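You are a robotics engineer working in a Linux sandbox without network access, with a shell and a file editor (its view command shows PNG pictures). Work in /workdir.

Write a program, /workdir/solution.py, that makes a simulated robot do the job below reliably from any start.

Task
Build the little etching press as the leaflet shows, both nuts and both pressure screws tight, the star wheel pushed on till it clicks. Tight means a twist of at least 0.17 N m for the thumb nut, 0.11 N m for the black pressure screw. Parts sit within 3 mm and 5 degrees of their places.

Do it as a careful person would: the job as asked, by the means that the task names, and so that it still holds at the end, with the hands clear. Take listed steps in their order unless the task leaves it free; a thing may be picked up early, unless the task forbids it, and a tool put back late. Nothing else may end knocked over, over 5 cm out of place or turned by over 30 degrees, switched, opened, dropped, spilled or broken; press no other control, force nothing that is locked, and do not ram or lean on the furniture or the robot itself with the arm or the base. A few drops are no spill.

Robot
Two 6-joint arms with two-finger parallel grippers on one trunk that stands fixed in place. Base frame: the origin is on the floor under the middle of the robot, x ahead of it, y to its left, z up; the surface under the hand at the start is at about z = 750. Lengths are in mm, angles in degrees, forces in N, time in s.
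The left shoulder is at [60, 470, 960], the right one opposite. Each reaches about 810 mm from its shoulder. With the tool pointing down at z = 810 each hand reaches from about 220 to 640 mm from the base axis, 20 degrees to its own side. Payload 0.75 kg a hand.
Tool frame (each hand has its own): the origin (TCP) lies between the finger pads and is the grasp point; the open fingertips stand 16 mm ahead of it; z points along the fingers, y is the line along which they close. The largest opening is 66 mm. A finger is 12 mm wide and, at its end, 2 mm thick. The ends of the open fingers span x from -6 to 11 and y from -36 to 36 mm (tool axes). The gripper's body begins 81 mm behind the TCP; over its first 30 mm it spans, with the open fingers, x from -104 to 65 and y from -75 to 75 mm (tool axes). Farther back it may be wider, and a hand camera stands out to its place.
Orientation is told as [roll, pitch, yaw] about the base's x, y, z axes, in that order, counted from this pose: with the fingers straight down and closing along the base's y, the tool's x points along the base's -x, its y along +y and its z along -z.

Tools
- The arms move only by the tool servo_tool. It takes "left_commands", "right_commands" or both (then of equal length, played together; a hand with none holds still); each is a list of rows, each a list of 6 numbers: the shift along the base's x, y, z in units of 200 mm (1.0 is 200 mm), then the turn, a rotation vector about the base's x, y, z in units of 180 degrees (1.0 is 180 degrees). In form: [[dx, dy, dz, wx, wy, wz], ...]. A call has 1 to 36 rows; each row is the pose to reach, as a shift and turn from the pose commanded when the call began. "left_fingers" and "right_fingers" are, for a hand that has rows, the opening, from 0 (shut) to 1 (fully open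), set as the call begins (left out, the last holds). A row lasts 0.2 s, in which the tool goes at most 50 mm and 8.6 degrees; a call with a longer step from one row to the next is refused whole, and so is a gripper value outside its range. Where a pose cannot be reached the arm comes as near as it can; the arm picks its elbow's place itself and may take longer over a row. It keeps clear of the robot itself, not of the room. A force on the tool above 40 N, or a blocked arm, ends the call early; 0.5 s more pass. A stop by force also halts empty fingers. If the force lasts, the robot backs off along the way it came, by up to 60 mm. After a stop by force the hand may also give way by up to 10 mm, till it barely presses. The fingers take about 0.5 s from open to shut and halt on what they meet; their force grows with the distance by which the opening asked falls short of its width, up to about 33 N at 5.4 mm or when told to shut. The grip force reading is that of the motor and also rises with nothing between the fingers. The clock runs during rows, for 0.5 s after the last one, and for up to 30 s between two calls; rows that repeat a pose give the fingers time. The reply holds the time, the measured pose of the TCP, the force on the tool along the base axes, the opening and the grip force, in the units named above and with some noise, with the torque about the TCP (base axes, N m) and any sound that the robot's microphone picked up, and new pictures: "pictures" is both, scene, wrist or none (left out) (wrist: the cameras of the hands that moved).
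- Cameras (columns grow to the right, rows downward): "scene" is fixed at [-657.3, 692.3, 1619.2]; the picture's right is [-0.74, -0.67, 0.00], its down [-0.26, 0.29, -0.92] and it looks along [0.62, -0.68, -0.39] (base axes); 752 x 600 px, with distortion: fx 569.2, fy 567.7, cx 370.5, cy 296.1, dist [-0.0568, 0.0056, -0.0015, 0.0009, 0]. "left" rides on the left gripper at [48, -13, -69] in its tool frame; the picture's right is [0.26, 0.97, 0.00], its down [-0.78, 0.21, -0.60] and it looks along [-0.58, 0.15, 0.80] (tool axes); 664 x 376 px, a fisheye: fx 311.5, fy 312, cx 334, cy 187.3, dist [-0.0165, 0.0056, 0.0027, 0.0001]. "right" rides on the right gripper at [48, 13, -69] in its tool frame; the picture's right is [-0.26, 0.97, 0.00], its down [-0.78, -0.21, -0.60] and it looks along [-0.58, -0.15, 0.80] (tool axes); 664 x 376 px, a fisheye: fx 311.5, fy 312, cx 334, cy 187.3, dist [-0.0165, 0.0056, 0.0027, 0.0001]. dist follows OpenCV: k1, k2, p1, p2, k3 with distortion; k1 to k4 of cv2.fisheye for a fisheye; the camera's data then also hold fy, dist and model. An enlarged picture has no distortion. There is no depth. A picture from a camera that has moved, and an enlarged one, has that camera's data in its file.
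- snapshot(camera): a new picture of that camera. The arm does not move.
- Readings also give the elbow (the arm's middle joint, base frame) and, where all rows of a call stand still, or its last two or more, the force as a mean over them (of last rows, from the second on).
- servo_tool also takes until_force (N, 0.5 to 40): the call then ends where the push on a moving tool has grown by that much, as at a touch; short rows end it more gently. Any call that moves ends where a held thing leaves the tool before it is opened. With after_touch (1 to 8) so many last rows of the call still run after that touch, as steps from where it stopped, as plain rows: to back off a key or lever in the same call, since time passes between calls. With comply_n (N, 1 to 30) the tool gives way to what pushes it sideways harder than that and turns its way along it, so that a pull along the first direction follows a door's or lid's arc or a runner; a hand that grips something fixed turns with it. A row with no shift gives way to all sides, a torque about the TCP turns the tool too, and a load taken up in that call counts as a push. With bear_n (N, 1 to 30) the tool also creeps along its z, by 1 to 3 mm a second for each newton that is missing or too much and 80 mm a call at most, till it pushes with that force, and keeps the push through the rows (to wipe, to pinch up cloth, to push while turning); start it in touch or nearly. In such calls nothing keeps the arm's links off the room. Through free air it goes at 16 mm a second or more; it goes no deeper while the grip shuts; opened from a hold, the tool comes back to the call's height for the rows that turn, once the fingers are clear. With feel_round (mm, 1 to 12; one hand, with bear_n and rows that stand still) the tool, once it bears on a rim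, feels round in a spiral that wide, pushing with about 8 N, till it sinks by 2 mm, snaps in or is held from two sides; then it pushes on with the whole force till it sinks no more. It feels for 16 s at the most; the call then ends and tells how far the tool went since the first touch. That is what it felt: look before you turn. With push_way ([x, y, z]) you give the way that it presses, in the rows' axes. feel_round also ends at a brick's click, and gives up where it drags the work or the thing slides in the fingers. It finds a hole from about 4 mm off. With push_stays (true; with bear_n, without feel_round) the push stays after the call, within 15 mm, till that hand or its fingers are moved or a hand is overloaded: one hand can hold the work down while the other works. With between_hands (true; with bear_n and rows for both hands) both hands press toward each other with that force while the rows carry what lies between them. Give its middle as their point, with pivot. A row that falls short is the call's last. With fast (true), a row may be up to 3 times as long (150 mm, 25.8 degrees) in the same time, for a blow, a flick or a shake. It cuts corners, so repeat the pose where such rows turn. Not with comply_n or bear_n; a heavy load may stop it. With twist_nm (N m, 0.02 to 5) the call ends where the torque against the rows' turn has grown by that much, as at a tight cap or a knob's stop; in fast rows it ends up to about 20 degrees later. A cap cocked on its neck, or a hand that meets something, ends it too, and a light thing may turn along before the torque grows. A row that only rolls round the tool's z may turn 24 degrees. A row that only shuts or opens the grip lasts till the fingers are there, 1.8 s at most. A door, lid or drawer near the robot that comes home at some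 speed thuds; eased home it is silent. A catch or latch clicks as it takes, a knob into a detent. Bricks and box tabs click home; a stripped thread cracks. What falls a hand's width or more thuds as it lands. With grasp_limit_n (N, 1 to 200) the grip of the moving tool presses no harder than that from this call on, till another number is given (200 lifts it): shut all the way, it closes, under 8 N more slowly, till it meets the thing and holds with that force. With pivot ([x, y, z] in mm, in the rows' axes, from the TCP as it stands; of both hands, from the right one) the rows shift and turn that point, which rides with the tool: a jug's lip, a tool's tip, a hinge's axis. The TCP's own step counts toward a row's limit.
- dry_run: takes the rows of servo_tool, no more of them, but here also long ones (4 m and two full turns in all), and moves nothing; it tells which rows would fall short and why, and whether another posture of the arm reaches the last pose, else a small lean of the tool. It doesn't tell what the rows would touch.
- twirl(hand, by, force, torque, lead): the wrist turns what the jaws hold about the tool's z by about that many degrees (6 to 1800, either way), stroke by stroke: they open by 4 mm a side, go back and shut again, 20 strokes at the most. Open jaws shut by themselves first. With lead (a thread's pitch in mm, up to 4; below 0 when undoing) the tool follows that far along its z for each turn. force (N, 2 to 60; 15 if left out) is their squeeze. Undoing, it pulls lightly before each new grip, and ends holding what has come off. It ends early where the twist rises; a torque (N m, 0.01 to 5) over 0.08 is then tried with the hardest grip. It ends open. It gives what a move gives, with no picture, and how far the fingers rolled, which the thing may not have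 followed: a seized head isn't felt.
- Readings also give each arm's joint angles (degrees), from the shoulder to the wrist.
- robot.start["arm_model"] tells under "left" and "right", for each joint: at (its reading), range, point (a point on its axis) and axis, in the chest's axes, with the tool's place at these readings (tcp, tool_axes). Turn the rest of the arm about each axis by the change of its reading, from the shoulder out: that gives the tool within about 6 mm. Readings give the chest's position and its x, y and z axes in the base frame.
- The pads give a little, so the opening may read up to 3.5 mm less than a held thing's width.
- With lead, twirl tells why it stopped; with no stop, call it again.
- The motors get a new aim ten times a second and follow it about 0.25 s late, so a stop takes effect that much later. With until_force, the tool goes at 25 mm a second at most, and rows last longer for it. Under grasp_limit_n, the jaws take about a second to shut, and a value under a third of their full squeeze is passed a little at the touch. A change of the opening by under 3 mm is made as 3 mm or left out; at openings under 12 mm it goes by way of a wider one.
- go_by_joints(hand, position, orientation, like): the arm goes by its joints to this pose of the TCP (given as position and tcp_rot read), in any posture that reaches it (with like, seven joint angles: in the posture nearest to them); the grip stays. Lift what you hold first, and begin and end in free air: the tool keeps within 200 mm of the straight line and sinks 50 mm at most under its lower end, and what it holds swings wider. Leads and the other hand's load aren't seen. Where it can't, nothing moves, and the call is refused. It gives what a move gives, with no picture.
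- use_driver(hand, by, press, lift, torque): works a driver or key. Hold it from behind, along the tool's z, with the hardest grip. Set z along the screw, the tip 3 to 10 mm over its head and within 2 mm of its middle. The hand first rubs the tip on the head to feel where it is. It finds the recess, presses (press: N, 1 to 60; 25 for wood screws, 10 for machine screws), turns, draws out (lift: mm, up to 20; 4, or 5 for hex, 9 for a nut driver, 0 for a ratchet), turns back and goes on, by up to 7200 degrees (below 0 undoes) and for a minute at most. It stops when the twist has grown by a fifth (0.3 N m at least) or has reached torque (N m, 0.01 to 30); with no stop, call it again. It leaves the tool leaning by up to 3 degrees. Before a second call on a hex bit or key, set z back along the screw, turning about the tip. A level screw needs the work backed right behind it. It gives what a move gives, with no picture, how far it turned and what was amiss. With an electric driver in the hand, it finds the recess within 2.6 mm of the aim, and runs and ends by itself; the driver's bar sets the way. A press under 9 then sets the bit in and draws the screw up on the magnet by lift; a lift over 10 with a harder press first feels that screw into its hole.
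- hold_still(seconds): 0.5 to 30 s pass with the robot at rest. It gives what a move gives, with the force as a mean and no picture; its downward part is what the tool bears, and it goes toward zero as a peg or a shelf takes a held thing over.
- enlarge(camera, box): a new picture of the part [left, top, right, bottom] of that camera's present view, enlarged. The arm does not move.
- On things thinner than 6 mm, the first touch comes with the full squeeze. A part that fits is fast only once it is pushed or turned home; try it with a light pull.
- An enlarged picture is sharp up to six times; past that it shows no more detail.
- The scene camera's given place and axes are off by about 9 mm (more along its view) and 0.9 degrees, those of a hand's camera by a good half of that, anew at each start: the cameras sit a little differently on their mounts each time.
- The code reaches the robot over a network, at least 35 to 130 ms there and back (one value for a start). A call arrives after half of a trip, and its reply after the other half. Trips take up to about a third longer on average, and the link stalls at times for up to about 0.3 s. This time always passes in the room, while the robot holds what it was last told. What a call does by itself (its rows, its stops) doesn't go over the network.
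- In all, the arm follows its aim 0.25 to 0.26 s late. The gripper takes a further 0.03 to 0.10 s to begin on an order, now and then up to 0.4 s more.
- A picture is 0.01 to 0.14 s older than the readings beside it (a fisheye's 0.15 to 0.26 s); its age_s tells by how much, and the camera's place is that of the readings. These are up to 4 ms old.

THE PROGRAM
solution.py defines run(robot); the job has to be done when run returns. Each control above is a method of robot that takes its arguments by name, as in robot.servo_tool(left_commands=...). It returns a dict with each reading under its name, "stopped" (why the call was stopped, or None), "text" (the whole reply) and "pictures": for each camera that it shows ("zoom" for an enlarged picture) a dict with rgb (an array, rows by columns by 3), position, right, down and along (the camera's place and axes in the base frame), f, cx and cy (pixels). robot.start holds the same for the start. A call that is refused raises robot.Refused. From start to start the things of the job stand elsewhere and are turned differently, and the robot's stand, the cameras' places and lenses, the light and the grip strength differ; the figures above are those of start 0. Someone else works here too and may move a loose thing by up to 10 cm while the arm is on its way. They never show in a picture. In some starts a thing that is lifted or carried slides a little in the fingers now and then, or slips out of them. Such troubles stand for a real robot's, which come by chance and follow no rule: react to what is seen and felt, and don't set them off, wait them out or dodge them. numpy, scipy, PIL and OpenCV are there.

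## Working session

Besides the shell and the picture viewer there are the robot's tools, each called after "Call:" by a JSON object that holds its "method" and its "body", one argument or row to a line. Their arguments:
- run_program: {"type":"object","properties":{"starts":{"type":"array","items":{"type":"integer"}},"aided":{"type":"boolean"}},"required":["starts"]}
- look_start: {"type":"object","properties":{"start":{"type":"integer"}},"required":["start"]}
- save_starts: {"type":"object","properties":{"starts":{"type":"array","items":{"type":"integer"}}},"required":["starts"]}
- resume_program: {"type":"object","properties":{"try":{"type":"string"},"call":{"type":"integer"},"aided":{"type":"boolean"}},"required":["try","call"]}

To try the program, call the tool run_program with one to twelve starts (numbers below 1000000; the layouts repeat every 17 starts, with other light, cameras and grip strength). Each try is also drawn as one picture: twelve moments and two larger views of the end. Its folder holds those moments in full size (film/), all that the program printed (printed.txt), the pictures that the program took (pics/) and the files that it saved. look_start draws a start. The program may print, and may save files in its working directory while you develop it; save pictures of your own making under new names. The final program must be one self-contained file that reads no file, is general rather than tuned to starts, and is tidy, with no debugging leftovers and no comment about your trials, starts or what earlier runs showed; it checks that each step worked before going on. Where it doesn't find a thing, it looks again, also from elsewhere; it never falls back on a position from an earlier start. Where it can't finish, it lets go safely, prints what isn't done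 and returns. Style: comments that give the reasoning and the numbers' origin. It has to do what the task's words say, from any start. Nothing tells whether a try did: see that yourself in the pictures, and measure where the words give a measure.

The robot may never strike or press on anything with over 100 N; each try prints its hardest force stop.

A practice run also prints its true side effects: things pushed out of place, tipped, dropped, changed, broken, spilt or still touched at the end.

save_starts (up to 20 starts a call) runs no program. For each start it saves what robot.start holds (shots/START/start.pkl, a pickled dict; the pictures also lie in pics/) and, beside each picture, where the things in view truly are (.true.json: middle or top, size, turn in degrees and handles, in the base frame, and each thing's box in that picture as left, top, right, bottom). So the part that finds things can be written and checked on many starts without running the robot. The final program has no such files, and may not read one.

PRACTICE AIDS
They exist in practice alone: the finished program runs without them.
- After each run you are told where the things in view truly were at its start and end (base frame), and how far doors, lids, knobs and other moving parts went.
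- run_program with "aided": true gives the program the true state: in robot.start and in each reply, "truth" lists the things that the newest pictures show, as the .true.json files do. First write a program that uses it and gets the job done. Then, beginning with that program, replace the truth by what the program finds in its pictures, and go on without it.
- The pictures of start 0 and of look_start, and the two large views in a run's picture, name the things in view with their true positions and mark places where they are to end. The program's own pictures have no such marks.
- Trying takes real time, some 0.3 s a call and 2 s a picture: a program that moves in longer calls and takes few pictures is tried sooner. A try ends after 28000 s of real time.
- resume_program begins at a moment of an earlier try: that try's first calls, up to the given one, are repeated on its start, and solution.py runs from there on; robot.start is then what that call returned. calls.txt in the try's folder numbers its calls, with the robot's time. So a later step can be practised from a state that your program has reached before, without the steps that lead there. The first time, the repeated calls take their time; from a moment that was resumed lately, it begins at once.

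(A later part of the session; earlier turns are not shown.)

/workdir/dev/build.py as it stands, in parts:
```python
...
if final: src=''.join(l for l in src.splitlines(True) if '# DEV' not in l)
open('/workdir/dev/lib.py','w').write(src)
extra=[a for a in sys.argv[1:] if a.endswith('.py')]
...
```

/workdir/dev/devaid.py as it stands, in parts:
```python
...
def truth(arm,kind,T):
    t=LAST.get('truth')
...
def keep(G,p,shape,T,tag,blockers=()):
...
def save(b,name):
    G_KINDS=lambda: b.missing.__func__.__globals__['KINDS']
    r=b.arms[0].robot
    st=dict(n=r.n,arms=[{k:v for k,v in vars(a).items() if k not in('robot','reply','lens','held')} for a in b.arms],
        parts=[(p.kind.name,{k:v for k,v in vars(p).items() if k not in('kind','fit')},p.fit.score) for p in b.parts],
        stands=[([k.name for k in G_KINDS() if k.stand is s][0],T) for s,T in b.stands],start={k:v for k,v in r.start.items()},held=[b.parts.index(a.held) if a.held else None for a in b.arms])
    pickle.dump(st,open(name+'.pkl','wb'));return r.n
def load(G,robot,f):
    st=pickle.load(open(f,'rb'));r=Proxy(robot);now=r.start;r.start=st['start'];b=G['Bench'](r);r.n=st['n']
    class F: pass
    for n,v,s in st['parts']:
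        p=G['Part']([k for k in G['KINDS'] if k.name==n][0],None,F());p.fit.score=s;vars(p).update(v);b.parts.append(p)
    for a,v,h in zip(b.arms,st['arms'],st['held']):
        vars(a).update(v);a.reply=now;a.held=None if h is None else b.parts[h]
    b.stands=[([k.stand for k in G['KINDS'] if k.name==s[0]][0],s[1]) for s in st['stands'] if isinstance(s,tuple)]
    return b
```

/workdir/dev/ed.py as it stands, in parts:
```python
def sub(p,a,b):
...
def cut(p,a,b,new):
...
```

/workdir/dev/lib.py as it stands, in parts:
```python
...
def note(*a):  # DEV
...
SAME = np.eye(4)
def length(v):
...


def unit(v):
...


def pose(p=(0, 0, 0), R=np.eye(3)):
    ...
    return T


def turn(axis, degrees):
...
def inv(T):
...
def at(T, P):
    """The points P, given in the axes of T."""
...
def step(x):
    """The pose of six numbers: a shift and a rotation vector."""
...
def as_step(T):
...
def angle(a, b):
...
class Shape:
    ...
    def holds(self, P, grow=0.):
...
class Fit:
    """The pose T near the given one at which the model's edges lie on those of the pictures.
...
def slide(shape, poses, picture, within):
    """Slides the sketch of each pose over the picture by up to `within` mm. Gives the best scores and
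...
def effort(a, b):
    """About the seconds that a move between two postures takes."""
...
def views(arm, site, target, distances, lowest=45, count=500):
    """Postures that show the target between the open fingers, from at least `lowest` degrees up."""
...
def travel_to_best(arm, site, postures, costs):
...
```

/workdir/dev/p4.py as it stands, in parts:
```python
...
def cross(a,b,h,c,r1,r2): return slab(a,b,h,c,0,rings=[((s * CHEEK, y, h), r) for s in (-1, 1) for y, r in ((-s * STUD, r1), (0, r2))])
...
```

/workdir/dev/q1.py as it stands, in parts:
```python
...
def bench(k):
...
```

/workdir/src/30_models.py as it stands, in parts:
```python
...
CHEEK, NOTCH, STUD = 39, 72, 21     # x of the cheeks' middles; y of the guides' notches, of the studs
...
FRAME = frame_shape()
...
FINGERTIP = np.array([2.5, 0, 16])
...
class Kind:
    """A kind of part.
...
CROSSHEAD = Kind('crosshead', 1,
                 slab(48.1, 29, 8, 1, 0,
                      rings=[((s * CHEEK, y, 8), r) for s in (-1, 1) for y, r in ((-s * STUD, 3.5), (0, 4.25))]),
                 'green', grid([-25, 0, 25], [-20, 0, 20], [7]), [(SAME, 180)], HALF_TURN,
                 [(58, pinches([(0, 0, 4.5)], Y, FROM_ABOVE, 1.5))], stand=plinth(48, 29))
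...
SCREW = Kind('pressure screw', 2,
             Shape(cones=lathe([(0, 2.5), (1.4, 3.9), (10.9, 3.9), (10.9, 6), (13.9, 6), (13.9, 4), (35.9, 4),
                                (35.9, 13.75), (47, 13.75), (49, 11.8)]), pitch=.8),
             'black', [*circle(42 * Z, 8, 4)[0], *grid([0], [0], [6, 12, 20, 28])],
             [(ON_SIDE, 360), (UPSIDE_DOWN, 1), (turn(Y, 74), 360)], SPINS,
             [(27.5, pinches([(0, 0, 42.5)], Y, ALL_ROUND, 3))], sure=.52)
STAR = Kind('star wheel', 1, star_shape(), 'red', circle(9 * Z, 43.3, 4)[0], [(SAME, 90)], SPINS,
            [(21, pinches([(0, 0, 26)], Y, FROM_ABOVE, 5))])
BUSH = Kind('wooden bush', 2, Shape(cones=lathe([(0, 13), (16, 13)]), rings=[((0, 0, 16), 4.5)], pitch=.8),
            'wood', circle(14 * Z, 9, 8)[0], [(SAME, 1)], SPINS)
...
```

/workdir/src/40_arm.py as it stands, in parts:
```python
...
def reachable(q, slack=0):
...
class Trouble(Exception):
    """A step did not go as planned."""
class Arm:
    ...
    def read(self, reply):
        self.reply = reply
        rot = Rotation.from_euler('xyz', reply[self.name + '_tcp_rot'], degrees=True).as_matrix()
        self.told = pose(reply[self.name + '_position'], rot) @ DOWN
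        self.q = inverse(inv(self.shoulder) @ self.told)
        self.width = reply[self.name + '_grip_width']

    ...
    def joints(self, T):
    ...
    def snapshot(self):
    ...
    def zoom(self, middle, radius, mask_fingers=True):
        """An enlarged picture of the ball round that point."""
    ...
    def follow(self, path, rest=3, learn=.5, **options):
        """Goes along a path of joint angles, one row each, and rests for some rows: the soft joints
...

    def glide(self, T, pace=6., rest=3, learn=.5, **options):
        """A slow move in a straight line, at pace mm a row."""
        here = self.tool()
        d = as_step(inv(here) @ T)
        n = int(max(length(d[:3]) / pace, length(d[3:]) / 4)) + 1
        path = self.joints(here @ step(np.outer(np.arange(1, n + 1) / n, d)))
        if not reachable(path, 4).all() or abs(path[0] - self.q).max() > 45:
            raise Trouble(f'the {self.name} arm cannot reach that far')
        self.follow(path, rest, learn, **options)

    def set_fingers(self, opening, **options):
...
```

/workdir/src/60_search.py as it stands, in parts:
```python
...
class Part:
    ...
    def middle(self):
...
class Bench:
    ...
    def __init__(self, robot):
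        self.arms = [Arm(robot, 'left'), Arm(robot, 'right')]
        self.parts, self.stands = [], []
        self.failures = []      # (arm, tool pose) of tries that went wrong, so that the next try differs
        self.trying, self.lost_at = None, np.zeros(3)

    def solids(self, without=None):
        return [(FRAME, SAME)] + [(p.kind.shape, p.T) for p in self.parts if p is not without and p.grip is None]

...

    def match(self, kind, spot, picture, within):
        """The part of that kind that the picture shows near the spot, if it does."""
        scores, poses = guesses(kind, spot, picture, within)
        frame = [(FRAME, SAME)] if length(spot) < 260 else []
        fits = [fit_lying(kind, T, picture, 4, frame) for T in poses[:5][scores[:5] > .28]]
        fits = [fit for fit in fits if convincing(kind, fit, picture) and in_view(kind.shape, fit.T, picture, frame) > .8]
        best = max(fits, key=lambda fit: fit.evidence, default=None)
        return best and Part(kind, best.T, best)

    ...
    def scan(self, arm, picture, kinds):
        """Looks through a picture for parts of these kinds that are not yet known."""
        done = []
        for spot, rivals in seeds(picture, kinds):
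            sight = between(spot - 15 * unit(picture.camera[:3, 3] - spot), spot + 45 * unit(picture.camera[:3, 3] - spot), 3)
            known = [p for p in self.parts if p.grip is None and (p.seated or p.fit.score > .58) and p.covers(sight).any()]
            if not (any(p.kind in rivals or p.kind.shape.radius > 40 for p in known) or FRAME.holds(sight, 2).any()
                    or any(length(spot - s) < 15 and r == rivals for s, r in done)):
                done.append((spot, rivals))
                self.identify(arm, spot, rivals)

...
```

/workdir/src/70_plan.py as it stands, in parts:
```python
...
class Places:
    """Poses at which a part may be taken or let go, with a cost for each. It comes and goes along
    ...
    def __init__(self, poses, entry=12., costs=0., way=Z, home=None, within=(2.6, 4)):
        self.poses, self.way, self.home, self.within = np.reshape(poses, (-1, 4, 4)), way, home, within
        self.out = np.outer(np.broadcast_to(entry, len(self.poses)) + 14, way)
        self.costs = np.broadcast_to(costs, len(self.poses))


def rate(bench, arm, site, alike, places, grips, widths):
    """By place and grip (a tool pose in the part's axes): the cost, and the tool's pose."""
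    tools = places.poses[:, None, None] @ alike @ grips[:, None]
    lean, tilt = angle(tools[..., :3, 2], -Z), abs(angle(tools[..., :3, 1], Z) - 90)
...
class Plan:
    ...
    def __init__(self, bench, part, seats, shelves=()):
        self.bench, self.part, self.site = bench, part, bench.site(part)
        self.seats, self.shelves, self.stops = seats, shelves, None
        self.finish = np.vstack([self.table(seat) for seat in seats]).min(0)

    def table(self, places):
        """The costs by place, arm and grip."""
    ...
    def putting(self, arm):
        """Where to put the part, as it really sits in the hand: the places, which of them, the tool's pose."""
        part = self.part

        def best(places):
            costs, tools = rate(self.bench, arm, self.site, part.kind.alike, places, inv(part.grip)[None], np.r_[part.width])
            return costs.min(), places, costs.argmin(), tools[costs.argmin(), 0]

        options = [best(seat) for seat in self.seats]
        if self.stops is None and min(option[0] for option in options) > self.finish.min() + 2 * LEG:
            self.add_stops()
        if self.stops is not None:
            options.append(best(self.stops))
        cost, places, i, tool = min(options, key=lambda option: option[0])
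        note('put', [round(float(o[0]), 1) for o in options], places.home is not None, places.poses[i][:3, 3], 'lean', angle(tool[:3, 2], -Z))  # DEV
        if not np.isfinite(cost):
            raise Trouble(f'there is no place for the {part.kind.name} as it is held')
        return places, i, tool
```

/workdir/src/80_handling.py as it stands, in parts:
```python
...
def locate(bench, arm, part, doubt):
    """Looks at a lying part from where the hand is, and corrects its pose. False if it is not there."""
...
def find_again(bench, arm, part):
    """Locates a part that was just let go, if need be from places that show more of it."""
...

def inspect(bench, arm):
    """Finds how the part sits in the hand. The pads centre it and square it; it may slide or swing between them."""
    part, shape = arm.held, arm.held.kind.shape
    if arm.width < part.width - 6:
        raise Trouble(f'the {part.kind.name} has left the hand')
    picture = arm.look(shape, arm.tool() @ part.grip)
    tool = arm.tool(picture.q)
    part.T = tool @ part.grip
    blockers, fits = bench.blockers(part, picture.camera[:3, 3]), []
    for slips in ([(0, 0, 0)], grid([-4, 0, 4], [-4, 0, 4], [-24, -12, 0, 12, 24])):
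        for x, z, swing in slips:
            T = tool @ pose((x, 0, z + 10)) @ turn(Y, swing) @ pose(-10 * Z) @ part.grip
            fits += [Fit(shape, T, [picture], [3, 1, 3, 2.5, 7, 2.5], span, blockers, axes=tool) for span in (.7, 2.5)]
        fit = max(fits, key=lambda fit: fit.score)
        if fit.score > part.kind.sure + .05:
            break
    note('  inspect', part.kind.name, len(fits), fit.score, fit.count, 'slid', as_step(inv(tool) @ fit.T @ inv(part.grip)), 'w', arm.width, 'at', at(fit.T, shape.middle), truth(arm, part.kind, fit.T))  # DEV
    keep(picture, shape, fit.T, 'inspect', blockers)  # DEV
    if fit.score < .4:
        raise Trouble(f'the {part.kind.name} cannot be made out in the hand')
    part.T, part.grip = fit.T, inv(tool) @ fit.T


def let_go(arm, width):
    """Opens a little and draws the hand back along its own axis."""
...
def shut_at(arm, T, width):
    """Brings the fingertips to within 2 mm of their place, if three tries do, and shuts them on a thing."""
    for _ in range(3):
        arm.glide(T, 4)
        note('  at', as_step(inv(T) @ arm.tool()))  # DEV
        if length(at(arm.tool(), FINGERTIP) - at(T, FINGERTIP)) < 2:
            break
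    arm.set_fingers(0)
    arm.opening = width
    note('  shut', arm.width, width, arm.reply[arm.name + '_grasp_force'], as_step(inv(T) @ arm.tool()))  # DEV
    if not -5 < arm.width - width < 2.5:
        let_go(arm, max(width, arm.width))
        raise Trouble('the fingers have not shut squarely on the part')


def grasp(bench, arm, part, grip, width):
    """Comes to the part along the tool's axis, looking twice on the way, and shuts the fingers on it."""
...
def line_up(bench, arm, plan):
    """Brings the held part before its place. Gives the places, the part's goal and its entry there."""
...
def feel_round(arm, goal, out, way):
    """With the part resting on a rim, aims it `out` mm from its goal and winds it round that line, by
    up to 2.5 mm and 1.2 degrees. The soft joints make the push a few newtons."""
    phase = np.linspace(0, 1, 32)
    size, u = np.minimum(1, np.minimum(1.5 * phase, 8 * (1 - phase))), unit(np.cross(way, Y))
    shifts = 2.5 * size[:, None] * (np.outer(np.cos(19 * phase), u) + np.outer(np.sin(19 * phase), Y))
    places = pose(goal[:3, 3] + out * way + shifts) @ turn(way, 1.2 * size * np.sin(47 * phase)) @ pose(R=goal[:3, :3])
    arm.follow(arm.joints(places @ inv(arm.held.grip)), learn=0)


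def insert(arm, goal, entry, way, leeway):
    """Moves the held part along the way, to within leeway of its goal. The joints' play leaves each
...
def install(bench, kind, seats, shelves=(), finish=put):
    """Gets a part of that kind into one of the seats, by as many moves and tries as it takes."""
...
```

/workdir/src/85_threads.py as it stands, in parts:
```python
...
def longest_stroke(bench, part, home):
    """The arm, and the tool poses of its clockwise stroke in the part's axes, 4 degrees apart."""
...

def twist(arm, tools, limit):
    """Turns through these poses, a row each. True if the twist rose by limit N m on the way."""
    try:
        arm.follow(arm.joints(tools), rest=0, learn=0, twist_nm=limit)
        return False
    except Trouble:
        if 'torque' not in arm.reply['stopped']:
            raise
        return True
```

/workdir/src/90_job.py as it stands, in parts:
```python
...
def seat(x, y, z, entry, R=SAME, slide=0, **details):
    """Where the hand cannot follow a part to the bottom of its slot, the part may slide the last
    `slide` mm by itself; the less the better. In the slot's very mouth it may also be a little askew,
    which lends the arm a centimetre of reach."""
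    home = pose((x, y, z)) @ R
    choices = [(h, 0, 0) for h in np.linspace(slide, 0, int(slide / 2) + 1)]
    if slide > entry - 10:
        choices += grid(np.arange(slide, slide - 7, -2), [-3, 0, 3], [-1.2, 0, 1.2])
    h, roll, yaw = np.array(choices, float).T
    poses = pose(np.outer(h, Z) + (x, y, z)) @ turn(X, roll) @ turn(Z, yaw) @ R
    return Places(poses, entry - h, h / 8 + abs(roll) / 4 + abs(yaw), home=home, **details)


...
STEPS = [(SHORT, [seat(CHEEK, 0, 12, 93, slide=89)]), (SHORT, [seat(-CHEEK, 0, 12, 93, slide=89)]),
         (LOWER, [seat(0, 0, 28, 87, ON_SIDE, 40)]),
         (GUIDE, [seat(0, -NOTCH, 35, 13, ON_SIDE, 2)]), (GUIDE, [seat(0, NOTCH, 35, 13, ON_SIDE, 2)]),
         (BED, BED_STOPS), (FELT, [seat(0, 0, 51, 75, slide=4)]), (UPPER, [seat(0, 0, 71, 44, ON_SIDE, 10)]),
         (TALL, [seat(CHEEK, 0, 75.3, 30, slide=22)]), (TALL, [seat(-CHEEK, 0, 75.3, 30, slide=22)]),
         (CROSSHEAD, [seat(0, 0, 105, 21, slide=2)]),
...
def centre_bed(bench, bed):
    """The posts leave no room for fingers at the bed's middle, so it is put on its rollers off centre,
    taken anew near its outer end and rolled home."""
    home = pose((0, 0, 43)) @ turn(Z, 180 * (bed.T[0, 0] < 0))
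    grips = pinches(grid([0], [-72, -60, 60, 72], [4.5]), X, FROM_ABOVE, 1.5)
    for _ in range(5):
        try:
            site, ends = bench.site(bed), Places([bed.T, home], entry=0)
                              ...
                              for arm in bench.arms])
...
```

```bash
cd /workdir; f=runs/029_start5/notes.txt; sed -n '1,/SAVED/p' $f | grep -v "pic \|near\|  at" | tail -12 | cut -c1-190 | sed "s/  */ /g; s/np.float64//g"; grep -A1 "STROKE" $f | head -3| sed "s/  */ /g"; awk '/STROKE/{f=1} f&&/STR [0-9]/{s=$0} f&&/locate/&&s{sub(/.*\] at/,"at"); print s, $0; s=""} /SAVED/&&f{exit}' $f | sed "s/  */ /g; s/^[0-9]*| //; s/ \[\]//; s/TRUE \[[^]]*\]//" | cut -c1-170
```

```text
11| put [5.9] True [ 39. -21. 119.5] lean 44.85
11| inspect thumb nut 2 0.84 160 slid [-0.61 -0. 0.24 0.08 2.45 -0.06] w 23.5 at [ 39.02 -19.65 147.3 ] TRUE [ 39 -19 147] yaw -165.0 tilt 2
11| in 15.5 [-0.77 -0. -6.99] [-0.33 0.42 0.09] [10. 8.5 -2.2]
11| in 12.5 [-0.87 0.11 -3.68] [-0.26 0.45 0.06] [ 5.7 6.1 -3.5]
11| in 10.0 [-0.77 0.28 -1.42] [-0.02 0.23 0.11] [ 7.1 7.4 -1.1]
11| in 0.3 [0.44 0.13 6.3 ] [ 0.24 -0.51 -0.02] [1.2 0.7 1.9]
11| in -0.7 [-0.09 0.95 6.48] [ 0.43 -0.22 -0.14] [-6.9 -6. -0.3]
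11| in -2.7 [ 0.83 -0.29 5.77] [ 0.14 -0.45 0.01] [-3.9 -1.7 1.1]
11| inspect thumb nut 2 0.81 159 slid [ 0.01 0.02 -0.03 -0.07 0.02 0.07] w 23.4 at [ 40.19 -21.24 129.27] TRUE [ 40 -21 129] yaw -166.0 tilt 0
11| locate thumb nut [0.71, 0.71] 0.4 219 moved [ 1.09 -0.73 -0.77 -0.19 0.14 -0. ] at [ 40.32 -21.06 125.73] TRUE [ 40 -20 125] yaw -166.0 tilt 0
11| seated ((1.5250188517542944), (0.23418230168911458))
11| SAVED 856
11| STROKE right 72 lean 45.0 [[ 31.89 70.01 24.91 35.23 55.32 -50.31]
 [ 47.84 72.8 19.35 -34.9 59.77 58.26]]
STR 0 slow 0 stop 0 went 64 off [ 2.39 -0.54 1.36] F [-2.9 -6.1 -0.2] Tz 0.1 w 23.9 at [ 40.2 -20.47 125.63]  yaw 129.0 tilt 0
STR 1 slow 0 stop 0 went 65 off [ 1.35 -0.51 0.13] F [-7.2 -9.8 0.7] Tz 0.13 w 23.8 at [ 40.01 -20.28 125.27]  yaw 64.0 tilt 0
STR 2 slow 0 stop 0 went 64 off [ 1.03 -0.4 -0.93] F [ -8.6 -10. 1.3] Tz 0.07 w 23.4 at [ 40.22 -20.19 125.22]  yaw -3.0 tilt 0
STR 3 slow 0 stop 0 went 64 off [ 1.94 -0.36 0.26] F [-6.4 -7.4 -0.6] Tz 0.13 w 23.2 at [ 40.02 -20.44 125.14]  yaw -68.0 tilt 0
STR 4 slow 0 stop 0 went 64 off [ 0.4 -0.52 0.22] F [-8.4 -9.9 -0.6] Tz 0.09 w 23.5 at [ 40.49 -20.24 124.72]  yaw -132.0 tilt 0
STR 5 slow 0 stop 0 went 64 off [ 1.22 -0.5 1.47] F [-7.6 -9.2 0.9] Tz 0.13 w 23.7 at [ 40.65 -20.48 124.71]  yaw 164.0 tilt 0
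STR 6 slow 0 stop 0 went 64 off [ 0.99 -0.38 0.07] F [-8.8 -9.5 1.4] Tz 0.11 w 23.8 at [ 40.64 -20.04 124.49]  yaw 100.0 tilt 0
STR 7 slow 0 stop 0 went 64 off [ 1.9 -0.68 0.71] F [-6. -8.5 0.1] Tz 0.09 w 23.7 at [ 40.6 -20.34 124.25]  yaw 33.0 tilt 0
STR 8 slow 0 stop 0 went 64 off [ 0.59 -0.6 -0.3 ] F [-7.6 -9.3 -0.2] Tz 0.11 w 23.4 at [ 40.35 -20.37 124.07]  yaw -34.0 tilt 0
STR 9 slow 0 stop 0 went 64 off [ 1.67 -0.46 3.09] F [-3.9 -5.6 3. ] Tz 0.1 w 23.2 at [ 40.5 -20.31 123.85]  yaw -98.0 tilt 0
STR 10 slow 0 stop 0 went 64 off [ 0.63 -0.61 -1.79] F [-4.9 -7.7 -0.2] Tz 0.07 w 23.5 at [ 40.52 -20.26 123.8 ]  yaw -161.0 tilt 0
STR 11 slow 0 stop 0 went 64 off [ 2.32 -0.45 4.05] F [-7.8 -9.5 2.4] Tz 0.12 w 23.7 at [ 40.64 -20.31 123.74]  yaw 135.0 tilt 0
STR 12 slow 0 stop 0 went 64 off [ 1.47 -0.74 0.55] F [-3.7 -6.3 -0.5] Tz 0.11 w 23.8 at [ 40.73 -20.51 123.48]  yaw 70.0 tilt 0
STR 13 slow 0 stop 0 went 64 off [ 0.38 -0.98 -4.42] F [-5.2 -7.3 0.8] Tz 0.14 w 23.7 at [ 40.96 -20.64 123.16]  yaw 1.0 tilt 0
STR 14 slow 0 stop 0 went 64 off [ 1.5 -1.02 0.4 ] F [-6.5 -7.6 0.5] Tz 0.09 w 23.4 at [ 40.8 -20.62 123.04]  yaw -65.0 tilt 0
STR 15 slow 0 stop 0 went 64 off [ 2.1 -0.81 0.44] F [-7.1 -8.6 0.8] Tz 0.06 w 23.4 at [ 40.78 -20.83 122.88]  yaw -130.0 tilt 0
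STR 16 slow 0 stop 0 went 65 off [ 1.88 -0.95 0.4 ] F [-6.6 -8.2 0.4] Tz 0.0 w 23.7 at [ 40.84 -20.93 122.36]  yaw 165.0 tilt 0
STR 17 slow 0 stop 0 went 65 off [ 1.69 -1.11 -1.33] F [-7.9 -8.9 -0.4] Tz 0.09 w 23.8 at [ 40.83 -21.18 122.46]  yaw 99.0 tilt 0
STR 18 slow 0 stop 0 went 64 off [ 2.21 -1.04 -0.1 ] F [-7.5 -8.5 -0.8] Tz 0.09 w 23.7 at [ 40.94 -21.01 122.37]  yaw 30.0 tilt 0
STR 19 slow 0 stop 0 went 64 off [ 2.79 -1.2 0.12] F [-4.9 -6.7 -0.8] Tz 0.09 w 23.2 at [ 40.93 -21.33 122.04]  yaw -36.0 tilt 0
STR 20 slow 0 stop 0 went 64 off [ 1.55 -1.61 0.64] F [-6. -8.6 0.7] Tz 0.12 w 23.4 at [ 40.98 -21.39 121.75]  yaw -101.0 tilt 0
STR 21 slow 0 stop 0 went 65 off [ 3.22 -1.61 1.13] F [-6.9 -8.1 1.2] Tz 0.1 w 23.4 at [ 40.95 -21.5 121.77]  yaw -161.0 tilt 0
STR 22 slow 0 stop 0 went 64 off [ 2.89 -1.8 -0.91] F [-4.6 -6.4 1.1] Tz 0.07 w 23.7 at [ 41.11 -21.97 121.51]  yaw 134.0 tilt 0
STR 23 slow 0 stop 0 went 65 off [ 3.1 -2.07 1.47] F [-6.1 -7.3 1.2] Tz 0.07 w 23.9 at [ 41.22 -22.06 121.36]  yaw 67.0 tilt 0
STR 24 slow 0 stop 0 went 64 off [ 2.47 -2.15 -0.1 ] F [-8.1 -8.8 0. ] Tz 0.1 w 23.4 at [ 41.12 -21.68 121.15]  yaw -3.0 tilt 0
STR 25 slow 0 stop 0 went 65 off [ 2.94 -2.09 0.07] F [-7.6 -8.6 0.3] Tz 0.1 w 23.2 at [ 41.41 -22.08 121.15]  yaw -69.0 tilt 0
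STR 26 slow 0 stop 0 went 64 off [ 3.3 -2.31 -0.79] F [-4. -7.5 0.3] Tz 0.08 w 23.7 at [ 41.47 -22.27 121.02]  yaw -134.0 tilt 0
STR 27 slow 0 stop 0 went 65 off [ 3.24 -2.78 1.22] F [-7.6 -9.4 1.5] Tz 0.11 w 23.8 at [ 41.49 -22.5 120.68]  yaw 156.0 tilt 0
STR 28 slow 0 stop 0 went 65 off [ 2.62 -2.57 -0.97] F [ -9.7 -11.1 0.5] Tz 0.05 w 23.2 at [ 41.71 -22.7 120.36]  yaw 84.0 tilt 0
STR 29 slow 0 stop 0 went 65 off [ 4.14 -2.66 0.91] F [-5.5 -7. 0.5] Tz 0.08 w 23.4 at [ 41.83 -22.68 120.32]  yaw 19.0 tilt 0
STR 30 slow 0 stop 0 went 65 off [ 3.71 -3.26 -1.4 ] F [-4.3 -7.7 -0.2] Tz 0.07 w 23.7 at [ 41.85 -22.95 120. ]  yaw -48.0 tilt 0
STR 31 slow 0 stop 0 went 64 off [ 4.69 -3.25 0.59] F [-3.6 -5.9 -1.2] Tz 0.09 w 23.7 at [ 41.88 -23.23 119.67]  yaw -119.0 tilt 0
STR 32 slow 0 stop 1 went 51 off [ 4.24 -3.11 -0.96] F [2.5 3.9 3.7] Tz -0.32 w 23.2 ['stopped in row 9 (right hand): the torque grew by the amount asked; the commanded p
STR 33 slow 1 stop 1 went 2 off [ 3.48 -1.59 0.83] F [-8. -3.8 -1. ] Tz -0.13 w 23.7 ['stopped in row 3 (right hand): the torque grew by the amount asked; the commanded p
STR 34 slow 2 stop 1 went 5 off [ 3.56 -1.83 0.06] F [-5.4 -0.7 -3.5] Tz -0.2 w 23.7 ['stopped in row 7 (right hand): the torque grew by the amount asked; the commanded p
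STR 35 slow 3 stop 1 went 1 off [ 4. -0.67 1.33] F [-2.7 -1.9 0.6] Tz -0.24 w 23.2 ['stopped in row 3 (right hand): the torque grew by the amount asked; the commanded pos
STR 36 slow 4 stop 1 went 1 off [ 3.65 -1.86 0.13] F [-6.7 -1.8 -1.8] Tz -0.14 w 23.2 ['stopped in row 3 (right hand): the torque grew by the amount asked; the commanded 
```

```bash
cd /workdir; f=runs/029_start5/notes.txt; grep -n "TROUBLE\|SAVED\|^[0-9]*| take\|^[0-9]*| put\|seated" $f | cut -c1-130 | sed "s/np.float64//g" | head -60; awk '/SAVED/{n++} n>=2' $f | grep -v "pic \|near\|  at" | sed "s/  */ /g; s/^[0-9]*| //; s/np.float64//g" | cut -c1-170 | sed -n 14,40p
```

```text
3:3| take right thumb nut lean 37.44 t 1020.0
14:3| put [-0.4] True [ 39.  -21.  113.5] lean 37.23
32:4| TROUBLE the thumb nut does not go in
33:4| put [1.3] True [ 39.  -21.  113.5] lean 38.19
36:5| put [0.3] True [ 39.  -21.  113.5] lean 43.69
56:5| TROUBLE the thumb nut does not go in
57:6| put [1.5] True [ 39.  -21.  113.5] lean 43.71
75:6| TROUBLE the thumb nut does not go in
76:7| put [2.9] True [ 39.  -21.  113.5] lean 47.32
90:7| TROUBLE the thumb nut does not go in
91:8| put [3.0] True [ 39.  -21.  113.5] lean 43.67
107:8| TROUBLE the thumb nut does not go in
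108:9| put [4.3] True [ 39.  -21.  113.5] lean 46.15
123:9| TROUBLE the thumb nut does not go in
124:10| put [5.5] True [ 39.  -21.  113.5] lean 47.78
139:10| TROUBLE the thumb nut does not go in
140:11| put [5.9] True [ 39.  -21.  119.5] lean 44.85
153:11|   seated ((1.5250188517542944), (0.23418230168911458))
154:11| SAVED 856
372:16| SAVED 1110
375:21| take right pressure screw lean 16.71 t 1801.9
386:22| put [1.3] True [ 39.   0. 101.] lean 83.35
399:22| TROUBLE the pressure screw does not go in
400:23| put [3.1] True [ 39.   0. 101.] lean 83.42
413:23| TROUBLE the pressure screw does not go in
414:24| put [5.5] True [ 39.   0. 101.] lean 83.35
427:25| TROUBLE the pressure screw does not go in
428:26| put [7.3] True [ 39.   0. 101.] lean 83.41
441:26| TROUBLE the pressure screw does not go in
442:27| put [9.7] True [ 39.   0. 101.] lean 83.54
455:27| TROUBLE the pressure screw does not go in
456:32| put [11.5, 6.9] False [-102.78  -78.25    8.75] lean 6.41
472:33| TROUBLE the pressure screw is not where it was put
483:44| take left pressure screw lean 37.69 t 1020.0
494:44| put [0.0] True [ 39.   0. 101.] lean 52.5
507:45| TROUBLE the pressure screw does not go in
508:46| put [0.2] True [ 39.   0. 101.] lean 52.49
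521:46| TROUBLE the pressure screw does not go in
522:47| put [1.8] True [ 39.   0. 101.] lean 52.57
535:47| TROUBLE the pressure screw does not go in
536:48| put [2.7] True [ 39.   0. 101.] lean 52.8
549:48| TROUBLE the pressure screw does not go in
550:49| put [4.3] True [ 39.   0. 101.] lean 50.86
563:50| TROUBLE the pressure screw does not go in
564:51| put [4.8] True [ 39.   0. 101.] lean 53.21
577:51| TROUBLE the pressure screw does not go in
578:52| put [5.1] True [ 39.   0. 101.] lean 53.35
591:52| TROUBLE the pressure screw does not go in
592:53| put [6.8] True [ 39.   0. 107.] lean 53.45
605:53| TROUBLE the pressure screw does not go in
in 5.0 [2.18 0.36 7.08] [ 0.75 -0.54 0.21] [-4.2 -3.7 4.2]
in 4.0 [2.25 0.67 8.07] [ 0.74 -0.76 0.13] [-1.5 -1.7 5.1]
in 2.0 [ 2.27 0.89 10.16] [ 0.81 -0.83 -0.05] [ 0.6 -0.5 6.3]
felt round 12.11
in 4.0 [2.05 0.67 8.14] [ 0.59 -0.71 0.04] [-2. -2.6 5.3]
felt round 12.04
in 4.0 [2.2 0.29 8.17] [ 0.81 -0.62 0.12] [-2.4 -1.8 5. ]
TROUBLE the pressure screw does not go in
put [3.1] True [ 39. 0. 101.] lean 83.42
inspect pressure screw 2 0.67 379 slid [-0.02 0.05 0. 0. -0.07 -0.01] w 26.3 at [ 39.58 -1.04 150.59] TRUE [ 40 -1 150] yaw -81.0 tilt 2
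in 21.0 [0.63 0.18 1.02] [ 0.03 -0.07 -0.07] [-4.3 -2.6 1.1]
in 18.0 [ 0.24 0.32 -1.66] [-0.14 -0.09 0.14] [-2.3 -2.3 1.8]
in 15.5 [-0.47 0.78 0.94] [-0.05 -0.13 0.25] [ 0.9 0. -0.2]
in 5.0 [-0.06 0.87 7.21] [ 0.78 -0.48 0.08] [-4.2 -2.8 5.8]
in 4.0 [0.42 1.1 8.21] [ 0.9 -0.36 -0.13] [-7. -4.3 4.6]
in 2.0 [ 1.33 1.57 10.05] [ 1.1 -0.33 -0.24] [-3.8 -2.5 5.5]
felt round 11.97
in 4.0 [-0.07 0.69 8.31] [ 0.86 -0.14 -0.05] [-5. -2.9 6. ]
felt round 12.17
in 4.0 [1.14 1.05 8.14] [ 0.51 -0.91 0.2 ] [-8.2 -5.8 4.2]
TROUBLE the pressure screw does not go in
put [5.5] True [ 39. 0. 101.] lean 83.35
inspect pressure screw 2 0.68 378 slid [-0.06 -0.01 -0.01 0. 0.06 -0.02] w 26.3 at [ 39.68 -0.62 149.63] TRUE [ 40 0 149] yaw -97.0 tilt 2
in 21.0 [-0.18 0.13 -1.18] [0.12 0.29 0.04] [-5.8 -4.6 2.4]
in 18.0 [-0.22 0.52 -0.71] [0.09 0.28 0.05] [-5.2 -4.1 3. ]
in 15.5 [-0.64 0.74 0.38] [-0.21 -0.3 0.31] [1.3 0.9 1.8]
in 5.0 [-0.29 1.15 7.4 ] [ 0.71 -0.27 0.11] [-3.8 -3.1 6.9]
```

```bash
cd /workdir/dev
cat > /tmp/e3.py <<'EOF'
import sys; sys.path.insert(0,'/workdir/dev')
from ed import *
sub('90_job.py','if slide > entry - 10:','if slide > max(entry - 10, 10):')
# arm
sub('40_arm.py','''        path = self.joints(here @ step(np.outer(np.arange(1, n + 1) / n, d)))
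        if not reachable(path, 4).all() or abs(path[0] - self.q).max() > 45:
            raise Trouble(f'the {self.name} arm cannot reach that far')
        self.follow(path, rest, learn, **options)
''','''        self.trace(here @ step(np.outer(np.arange(1, n + 1) / n, d)), rest, learn, **options)
''')
sub('40_arm.py','''    def glide(self''','''    def trace(self, tools, rest=3, learn=.5, **options):
        """Goes through these tool poses, one row each."""
        path = self.joints(tools)
        if not reachable(path, 4).all() or abs(np.diff([self.q, *path], axis=0)).max() > 45:
            raise Trouble(f'the {self.name} arm cannot reach that far')
        self.follow(path, rest, learn, **options)

    def glide(self''')
sub('40_arm.py','''        self.reply = reply
''','''        self.reply = reply
        odd = {k: v for k, v in reply.items() if k.split('_')[0].split(' ')[0] not in ('t', 'left', 'right', 'chest', 'text', 'pictures', 'truth', 'stopped', 'arm')}  # DEV
        odd and note('ODD', str(odd)[:200])  # DEV
''')
sub('80_handling.py','arm.follow(arm.joints(places @ inv(arm.held.grip)), learn=0)','arm.trace(places @ inv(arm.held.grip), learn=0)')
sub('80_handling.py','''unit(np.cross(way, Y))
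    shifts = 2.5 * size[:, None] * (np.outer(np.cos(19 * phase), u) + np.outer(np.sin(19 * phase), Y))''','''unit(np.cross(way, Y))
    shifts = 2.5 * size[:, None] * at(turn(way, 1080 * phase), u)''')
# frame tracking
sub('60_search.py','''        self.parts, self.stands = [], []
''','''        self.parts, self.stands, self.frame = [], [], SAME
''')
sub('60_search.py','return [(FRAME, SAME)] + [(p','return [(FRAME, self.frame)] + [(p')
sub('60_search.py','frame = [(FRAME, SAME)] if','frame = [(FRAME, self.frame)] if')
sub('60_search.py','FRAME.holds(sight, 2).any()','FRAME.holds(at(inv(self.frame), sight), 2).any()')
sub('60_search.py','''    def match(self, kind''','''    def move_frame(self, T):
        T = pose(T[:3, 3] * [1, 1, 0]) @ turn(Z, np.degrees(np.arctan2(T[1, 0], T[0, 0])))
        for part in self.parts:
            if part.seated:
                part.T = T @ inv(self.frame) @ part.T
        self.frame = T

    def track_frame(self, arm):
        """The frame stands loose, and a few newtons make it creep. This looks where it is now; if it is
        not near its last place, from farther off. True if the hand has stayed where it was."""
        for tries in range(4):
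            picture = arm.zoom(at(self.frame, FRAME.middle), 180) if tries else arm.snapshot()
            built = [(p.kind.shape, p.T) for p in self.parts if p.seated]
            if arm.held:
                built.append((arm.held.kind.shape, arm.tool(picture.q) @ arm.held.grip))
            starts = [(self.frame, span) for span in (1.5, 5)]
            if tries:
                starts += [(T, 5) for T in slide(FRAME, self.frame @ turn(Z, np.arange(-30, 31, 3)), picture, 110)[1][:6]]
            fits = [Fit(FRAME, T, [picture], [span, span, .3, .1, .1, span], span, built) for T, span in starts]
            fit = max(fits, key=lambda fit: fit.score)
            note('  track', [round(float(f.score), 2) for f in fits], fit.count, as_step(fit.T), truth(arm, Kind('frame', 1, FRAME, '', [], [], []), fit.T))  # DEV
            keep(picture, FRAME, fit.T, 'track', built)  # DEV
            if fit.score > .45 and fit.count > 120:
                self.move_frame(fit.T)
                return tries == 0
            site = self.site()
            q = views(arm, site, at(self.frame, FRAME.middle), (280, 380), 40, 1000)
            travel_to_best(arm, site, q, 3 * (effort(q, arm.q) < 1))
        raise Trouble('the press frame cannot be made out')

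    def match(self, kind''')
sub('70_plan.py','''        self.costs = np.broadcast_to(costs, len(self.poses))
''','''        self.costs = np.broadcast_to(costs, len(self.poses))

    def on(self, T):
        """These seats, with the frame at T."""
        return Places(T @ self.poses, length(self.out) - 14, self.costs, T[:3, :3] @ self.way, T @ self.home, self.within)
''')
sub('70_plan.py','self.table(seat) for seat in seats','self.table(seat.on(bench.frame)) for seat in seats')
sub('70_plan.py','''        options = [best(seat) for seat in self.seats]''','''        self.site = self.bench.site(part)
        options = [best(seat.on(self.bench.frame)) for seat in self.seats]''')
sub('80_handling.py','''    for _ in range(3):
        places, i, tool = plan.putting(arm)''','''    for _ in range(4):
        places, i, tool = plan.putting(arm)''')
sub('80_handling.py','''        inspect(bench, arm)
        if length(as_step(inv(tool) @ goal''','''        inspect(bench, arm)
        if places.home is not None:
            before = bench.frame
            if not bench.track_frame(arm):
                continue
            places, goal = places.on(bench.frame @ inv(before)), bench.frame @ inv(before) @ goal
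        if length(as_step(inv(tool) @ goal''')
sub('90_job.py','home = pose((0, 0, 43)) @ turn(Z','home = bench.frame @ pose((0, 0, 43)) @ turn(Z')
sub('30_models.py','''BUSH = Kind(''','''NUT.rim, SCREW.rim = 10.5, 43       # the height at which the fingers turn them
BUSH = Kind(''')
cut('85_threads.py','def twist(',None,'''def twist(arm, tools, limit):
    """Turns through these poses, a row each. True if the twist rose by limit N m on the way."""
    try:
        arm.trace(tools, rest=0, learn=0, twist_nm=limit)
        return False
    except Trouble as trouble:
        if 'torque' not in str(trouble):
            raise
        return True


def upright(part):
    """Stands the part's estimate straight; how it is turned about its axis cannot be seen."""
    part.T = pose(part.middle() - part.kind.shape.middle)
    return part.T


def swing_back(arm, part, stroke):
    """Opens the fingers and takes them back to the beginning of the stroke."""
    arm.set_fingers(part.kind.widths[0] + 14)
    tools = part.T @ stroke
    i = length(tools[:, :3, :3] - arm.tool()[:3, :3]).sum(1).argmin()
    arm.trace(tools[[*range(i - 1, 0, -2), 0]], rest=4)


def screw_down(bench, part, depth, tight):
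    """Runs the part down to about that height, in quick strokes that stop when the twist rises, and
    then tightens it in slow ones."""
    width = part.kind.widths[0]
    arm, stroke = longest_stroke(bench, part, upright(part))
    note('STROKE', arm.name, 4 * len(stroke), 'lean', angle(stroke[0][:3, 2], -Z))  # DEV
    grasp(bench, arm, part, stroke[0], width)
    arm.held = part.grip = None
    firm = 0
    for n in range(90):
        pressed = pose(-2 * Z) @ upright(part)
        a0 = arm.tool()  # DEV
        if firm:
            stopped = twist(arm, pressed @ turn(Z, -np.arange(1, 25)) @ stroke[0], tight)
        else:
            stopped = twist(arm, pressed @ stroke[2::2], .12)
        note('STR', n, firm, stopped, 'went', int(length(as_step(inv(a0) @ arm.tool())[3:])), 'off', at(arm.tool(), FINGERTIP - 6 * Z) - at(part.T, part.kind.rim * Z), 'Tz', arm.reply[arm.name + '_wrist_torque'][2], arm.width)  # DEV
        swing_back(arm, part, stroke)
        if not locate(bench, arm, part, 2):
            raise Trouble(f'the {part.kind.name} cannot be made out')
        firm = firm + 1 if (stopped or firm) and upright(part)[2, 3] < depth + 2 else 0
        if firm > 3:
            break
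        if n % 6 == 5:
            bench.track_frame(arm)
            locate(bench, arm, part, 2)
        shut_at(arm, upright(part) @ stroke[0], width)
    return arm, stroke
''')
EOF
python /tmp/e3.py && cat > x_nut.py <<'EOF'
def run(robot):
    import sys;sys.path.insert(0,'/workdir/dev');import devaid
    b=devaid.load(globals(),robot,'/workdir/runs/029_start5/q0.pkl')
    b.track_frame(b.arms[1])
    for k,(kind,x,y,z,e,h) in enumerate([(SCREW,CHEEK,0,107,6,102)]):
        shelves=[p.T@pose(5.1*Z) for p in b.parts if p.kind is BUSH]*(kind is SCREW)
        part=install(b,kind,[seat(x,y,z,e,within=(5,9))],shelves)
        note('SAVED',devaid.save(b,'p%d'%k))
        SCREW.squeeze=18
        arm,stroke=screw_down(b,part,h,.15)
        note('SAVED',devaid.save(b,'q%d'%k))
        for F in (25,200,200,200):
            arm.set_fingers(40,grasp_limit_n=F);shut_at(arm,upright(part)@stroke[0],27.5)
            s=twist(arm,part.T@turn(Z,-2*np.arange(1,16))@stroke[0],2.);note('RAMP',F,s,arm.reply[arm.name+'_wrist_torque'])
            swing_back(arm,part,stroke);locate(b,arm,part,2)
        let_go(arm,27.5)
    def fin(bench,arm,plan):
        part=arm.held
        places,goal,entry=line_up(bench,arm,plan)
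        if places.home is None:
            insert(arm,goal,entry,Z,7);let_go(arm,part.width);part.T=goal;find_again(bench,arm,part);return False
        note('SAVED',devaid.save(bench,'star'))
        for out in (29,26,23.5,16,12,8,4,0,-4,-8,-12,-16):
            arm.glide(pose(out*places.way)@goal@inv(part.grip),4,learn=.5*(out>20))
            note('out',out,(inv(bench.frame)@arm.tool()@part.grip)[:3,3],np.array(arm.reply[arm.name+'_wrist_force']))
            if out<13: inspect(bench,arm);note(truth(arm,CROSSHEAD,pose(105*Z)))
        let_go(arm,part.width);locate(bench,arm,part,4)
        return True
    install(b,STAR,STEPS[15][1],finish=fin)
EOF
python - <<'EOF'
s=open('/workdir/dev/devaid.py').read()
s=s.replace("st=dict(n=r.n,","st=dict(n=r.n,frame=b.frame,").replace("r.n=st['n']","r.n=st['n'];b.frame=st.get('frame',b.frame)")
open('/workdir/dev/devaid.py','w').write(s)
EOF
python build.py x_nut.py && python -c "
import sys; sys.path.insert(0,'/workdir'); import solution as s; print(s.Kind('frame',1,s.FRAME,'',[],[],[]).name, s.STEPS[15][1][0].on(s.SAME).out)"
```

```text
frame [[-34.   0.   0.]]
```

Call:
{"method": "resume_program", "body": {
  "try": "029_start5",
  "call": 1110,
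  "aided": true
}}

```text
start 5: the program crashed; ended at 2442 s after 445 calls; force stops 0; side effects: minipress screw1 is still touched; picture: runs/030_start5/film.png
truly, at the start (base frame, mm): short bearing block middle [343.0, 143.0, 766.0], turned -9.0 degrees; tall bearing block middle [365.0, -444.0, 759.0], turned 39.0 degrees; guide roller middle [480.0, 290.0, 775.0], turned -90.0 degrees; short bearing block middle [371.0, 341.0, 766.0], turned -78.0 degrees; tall bearing block middle [469.0, -155.0, 773.0], turned 23.0 degrees; guide roller middle [480.0, 355.0, 775.0], turned -90.0 degrees; lower roller middle [485.0, 200.0, 782.0], turned -90.0 degrees; long-shafted roller middle [484.0, -200.0, 782.0], turned -90.0 degrees; little press bed middle [610.0, 280.0, 773.0], turned -90.0 degrees; felt pad middle [385.0, 0.0, 772.0], turned -90.0 degrees; crosshead middle [500.0, -295.0, 773.0], turned -90.0 degrees; thumb nut middle [458.0, -397.0, 767.0], turned 167.0 degrees; thumb nut middle [441.0, -110.0, 767.0], turned 156.0 degrees; black pressure screw middle [625.0, -423.0, 774.0], turned -124.0 degrees; black pressure screw middle [575.0, -150.0, 774.0], turned -91.0 degrees; little star wheel middle [632.0, -332.0, 778.0], turned -178.0 degrees
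truly, at the end (base frame, mm): guide roller middle [555.0, -74.0, 799.0], turned -92.0 degrees; short bearing block middle [520.0, -1.0, 782.0], turned -92.0 degrees; tall bearing block middle [520.0, 0.0, 852.0], turned 88.0 degrees; guide roller middle [560.0, 70.0, 799.0], turned -92.0 degrees; lower roller middle [559.0, -2.0, 792.0], turned 88.0 degrees; long-shafted roller middle [548.0, -1.0, 835.0], turned -92.0 degrees; little press bed middle [557.0, 0.0, 811.0], turned -90.0 degrees; felt pad middle [558.0, 0.0, 818.0], turned -90.0 degrees; crosshead middle [560.0, -3.0, 873.0], turned -92.0 degrees; thumb nut middle [459.0, -396.0, 767.0], turned 167.0 degrees; thumb nut middle [597.0, -25.0, 884.0], turned 177.0 degrees; black pressure screw middle [393.0, 65.0, 1011.0], turned 157.0 degrees; black pressure screw middle [579.0, -149.0, 775.0], turned -2.0 degrees; little star wheel middle [633.0, -331.0, 778.0], turned -178.0 degrees; little press work board middle [501.0, 1.0, 763.0], turned -90.0 degrees; little press frame middle [559.0, -2.0, 825.0], turned -92.0 degrees
Traceback (most recent call last):
  File "solution.py", line 1840, in run
    part=install(b,kind,[seat(x,y,z,e,within=(5,9))],shelves)
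  File "solution.py", line 1694, in install
    raise Trouble(f'the {kind.name} is not in place')
<run_path>.Trouble: the pressure screw is not in place
```

```bash
cd /workdir; f=runs/030_start5/notes.txt; grep -v "near\|  at" $f | sed "s/  */ /g; s/^[0-9]*| //; s/np.float64//g" | cut -c1-170 | sed -n 1,42p;  grep "TROUBLE" $f | sed 's/^[0-9]*| //' | sort | uniq -c
```

```text
track [0.27, 0.36] 99 [-2.37 -2.82 -0.05 0. 0.01 -3.21] TRUE [ 4 -2 60] yaw -92.0 tilt 0
pic 1
track [0.4, 0.74, 0.66, 0.36, 0.39, 0.37, 0.36, 0.31] 702 [ 4.36 -2.65 -0.14 0.03 0.02 -2.16] TRUE [ 4 -2 60] yaw -92.0 tilt 0
pic 2
plan pressure screw [ 70.79 -425.15 7.39] take [ inf 0.02] finish [0.56 0.56] direct [ inf 2.33] best [ inf 2.33]
plan pressure screw [ 19.77 -150.58 8.72] take [ inf 0.26] finish [0.56 0.56] direct [inf inf] best [ inf 8.07]
take right pressure screw lean 16.71 t 1805.7
locate pressure screw [0.22, 0.6] 0.4 445 moved [-1.63 -1.3 2.07 -0.04 1.65 -0.01] at [ 73. -424.15 8.31] TRUE [ 73 -423 10] yaw -34.0 tilt 90
pic 3
locate pressure screw [0.62, 0.62] 0.51 405 moved [ 0.21 0.08 0.19 -0.17 -1.1 -0. ] at [ 72.98 -423.9 8.56] TRUE [ 73 -423 10] yaw -34.0 tilt 90
pic 4
shut 26.3 27.5 33.4 [-0.97 -1.26 -1.68 0.32 -0.34 0.21]
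inspect pressure screw 2 0.65 385 slid [ 0.11 -0.8 1.12 -0.07 0.97 0.54] w 26.3 at [ 72.01 -424.78 29.41] TRUE [ 73 -424 31] yaw -35.0 tilt 90
pic 5
put [2.0] True [ 43.34 -4.12 107. ] lean 83.81
inspect pressure screw 2 0.65 390 slid [-0. -0.07 0.13 -0.02 -0.05 0.15] w 26.3 at [ 44.15 -3.06 153.67] TRUE [ 44 -3 153] yaw -84.0 tilt 2
pic 6
track [0.0, 0.0] 0 [ 4.36 -2.65 0. 0. 0. -2.16] TRUE [ 4 -2 60] yaw -92.0 tilt 0
pic 7
track [0.76, 0.76, 0.56, 0.42, 0.29, 0.21, 0.27, 0.18] 340 [ 4.03 -2.62 -0.09 0. 0. -2.2 ] TRUE [ 4 -2 60] yaw -92.0 tilt 0
pic 8
put [1.9] True [ 43. -4.12 107. ] lean 83.75
inspect pressure screw 2 0.66 389 slid [ 0.03 0.06 -0.05 0.02 0.06 -0.19] w 26.3 at [ 42.54 -2.89 156.1 ] TRUE [ 43 -3 156] yaw -84.0 tilt 2
pic 9
track [0.0, 0.0] 0 [ 4.03 -2.62 0. 0. 0. -2.2 ] TRUE [ 4 -2 60] yaw -92.0 tilt 0
pic 10
track [0.75, 0.76, 0.35, 0.31, 0.3, 0.2, 0.22, 0.17] 296 [ 4.57 -2.37 -0.08 0.02 0.01 -2.35] TRUE [ 4 -2 60] yaw -92.0 tilt 0
pic 11
put [2.0] True [ 43.54 -3.97 107. ] lean 83.82
inspect pressure screw 2 0.68 396 slid [-0.23 0.06 2.03 0.03 0.08 -0.3 ] w 25.9 at [ 43.83 -1.73 152.86] TRUE [ 44 -2 152] yaw -93.0 tilt 2
pic 12
track [0.0, 0.0] 0 [ 4.57 -2.37 0. 0. 0. -2.35] TRUE [ 4 -2 60] yaw -92.0 tilt 0
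pic 13
track [0.74, 0.74, 0.26, 0.17, 0.17, 0.17, 0.23, 0.19] 407 [ 4.48 -2.57 -0.22 0.03 0.03 -2.23] TRUE [ 4 -2 60] yaw -92.0 tilt 0
pic 14
put [2.0] True [ 43.45 -4.09 107. ] lean 83.9
inspect pressure screw 2 0.68 396 slid [-0.11 -0.04 0.15 -0.01 -0. 0.05] w 25.9 at [ 44.35 -1.46 152.35] TRUE [ 45 -1 152] yaw -92.0 tilt 2
pic 15
track [0.0, 0.0] 0 [ 4.48 -2.57 0. 0. 0. -2.23] TRUE [ 4 -2 60] yaw -92.0 tilt 0
pic 16
track [0.75, 0.76, 0.32, 0.32, 0.32, 0.35, 0.45, 0.23] 351 [ 4.04 -2.42 -0.13 0.03 0.03 -2.21] TRUE [ 4 -2 60] yaw -92.0 tilt 0
pic 17
      1 TROUBLE the pressure screw is not where it was put
     13 TROUBLE the pressure screw keeps sliding in the fingers
```

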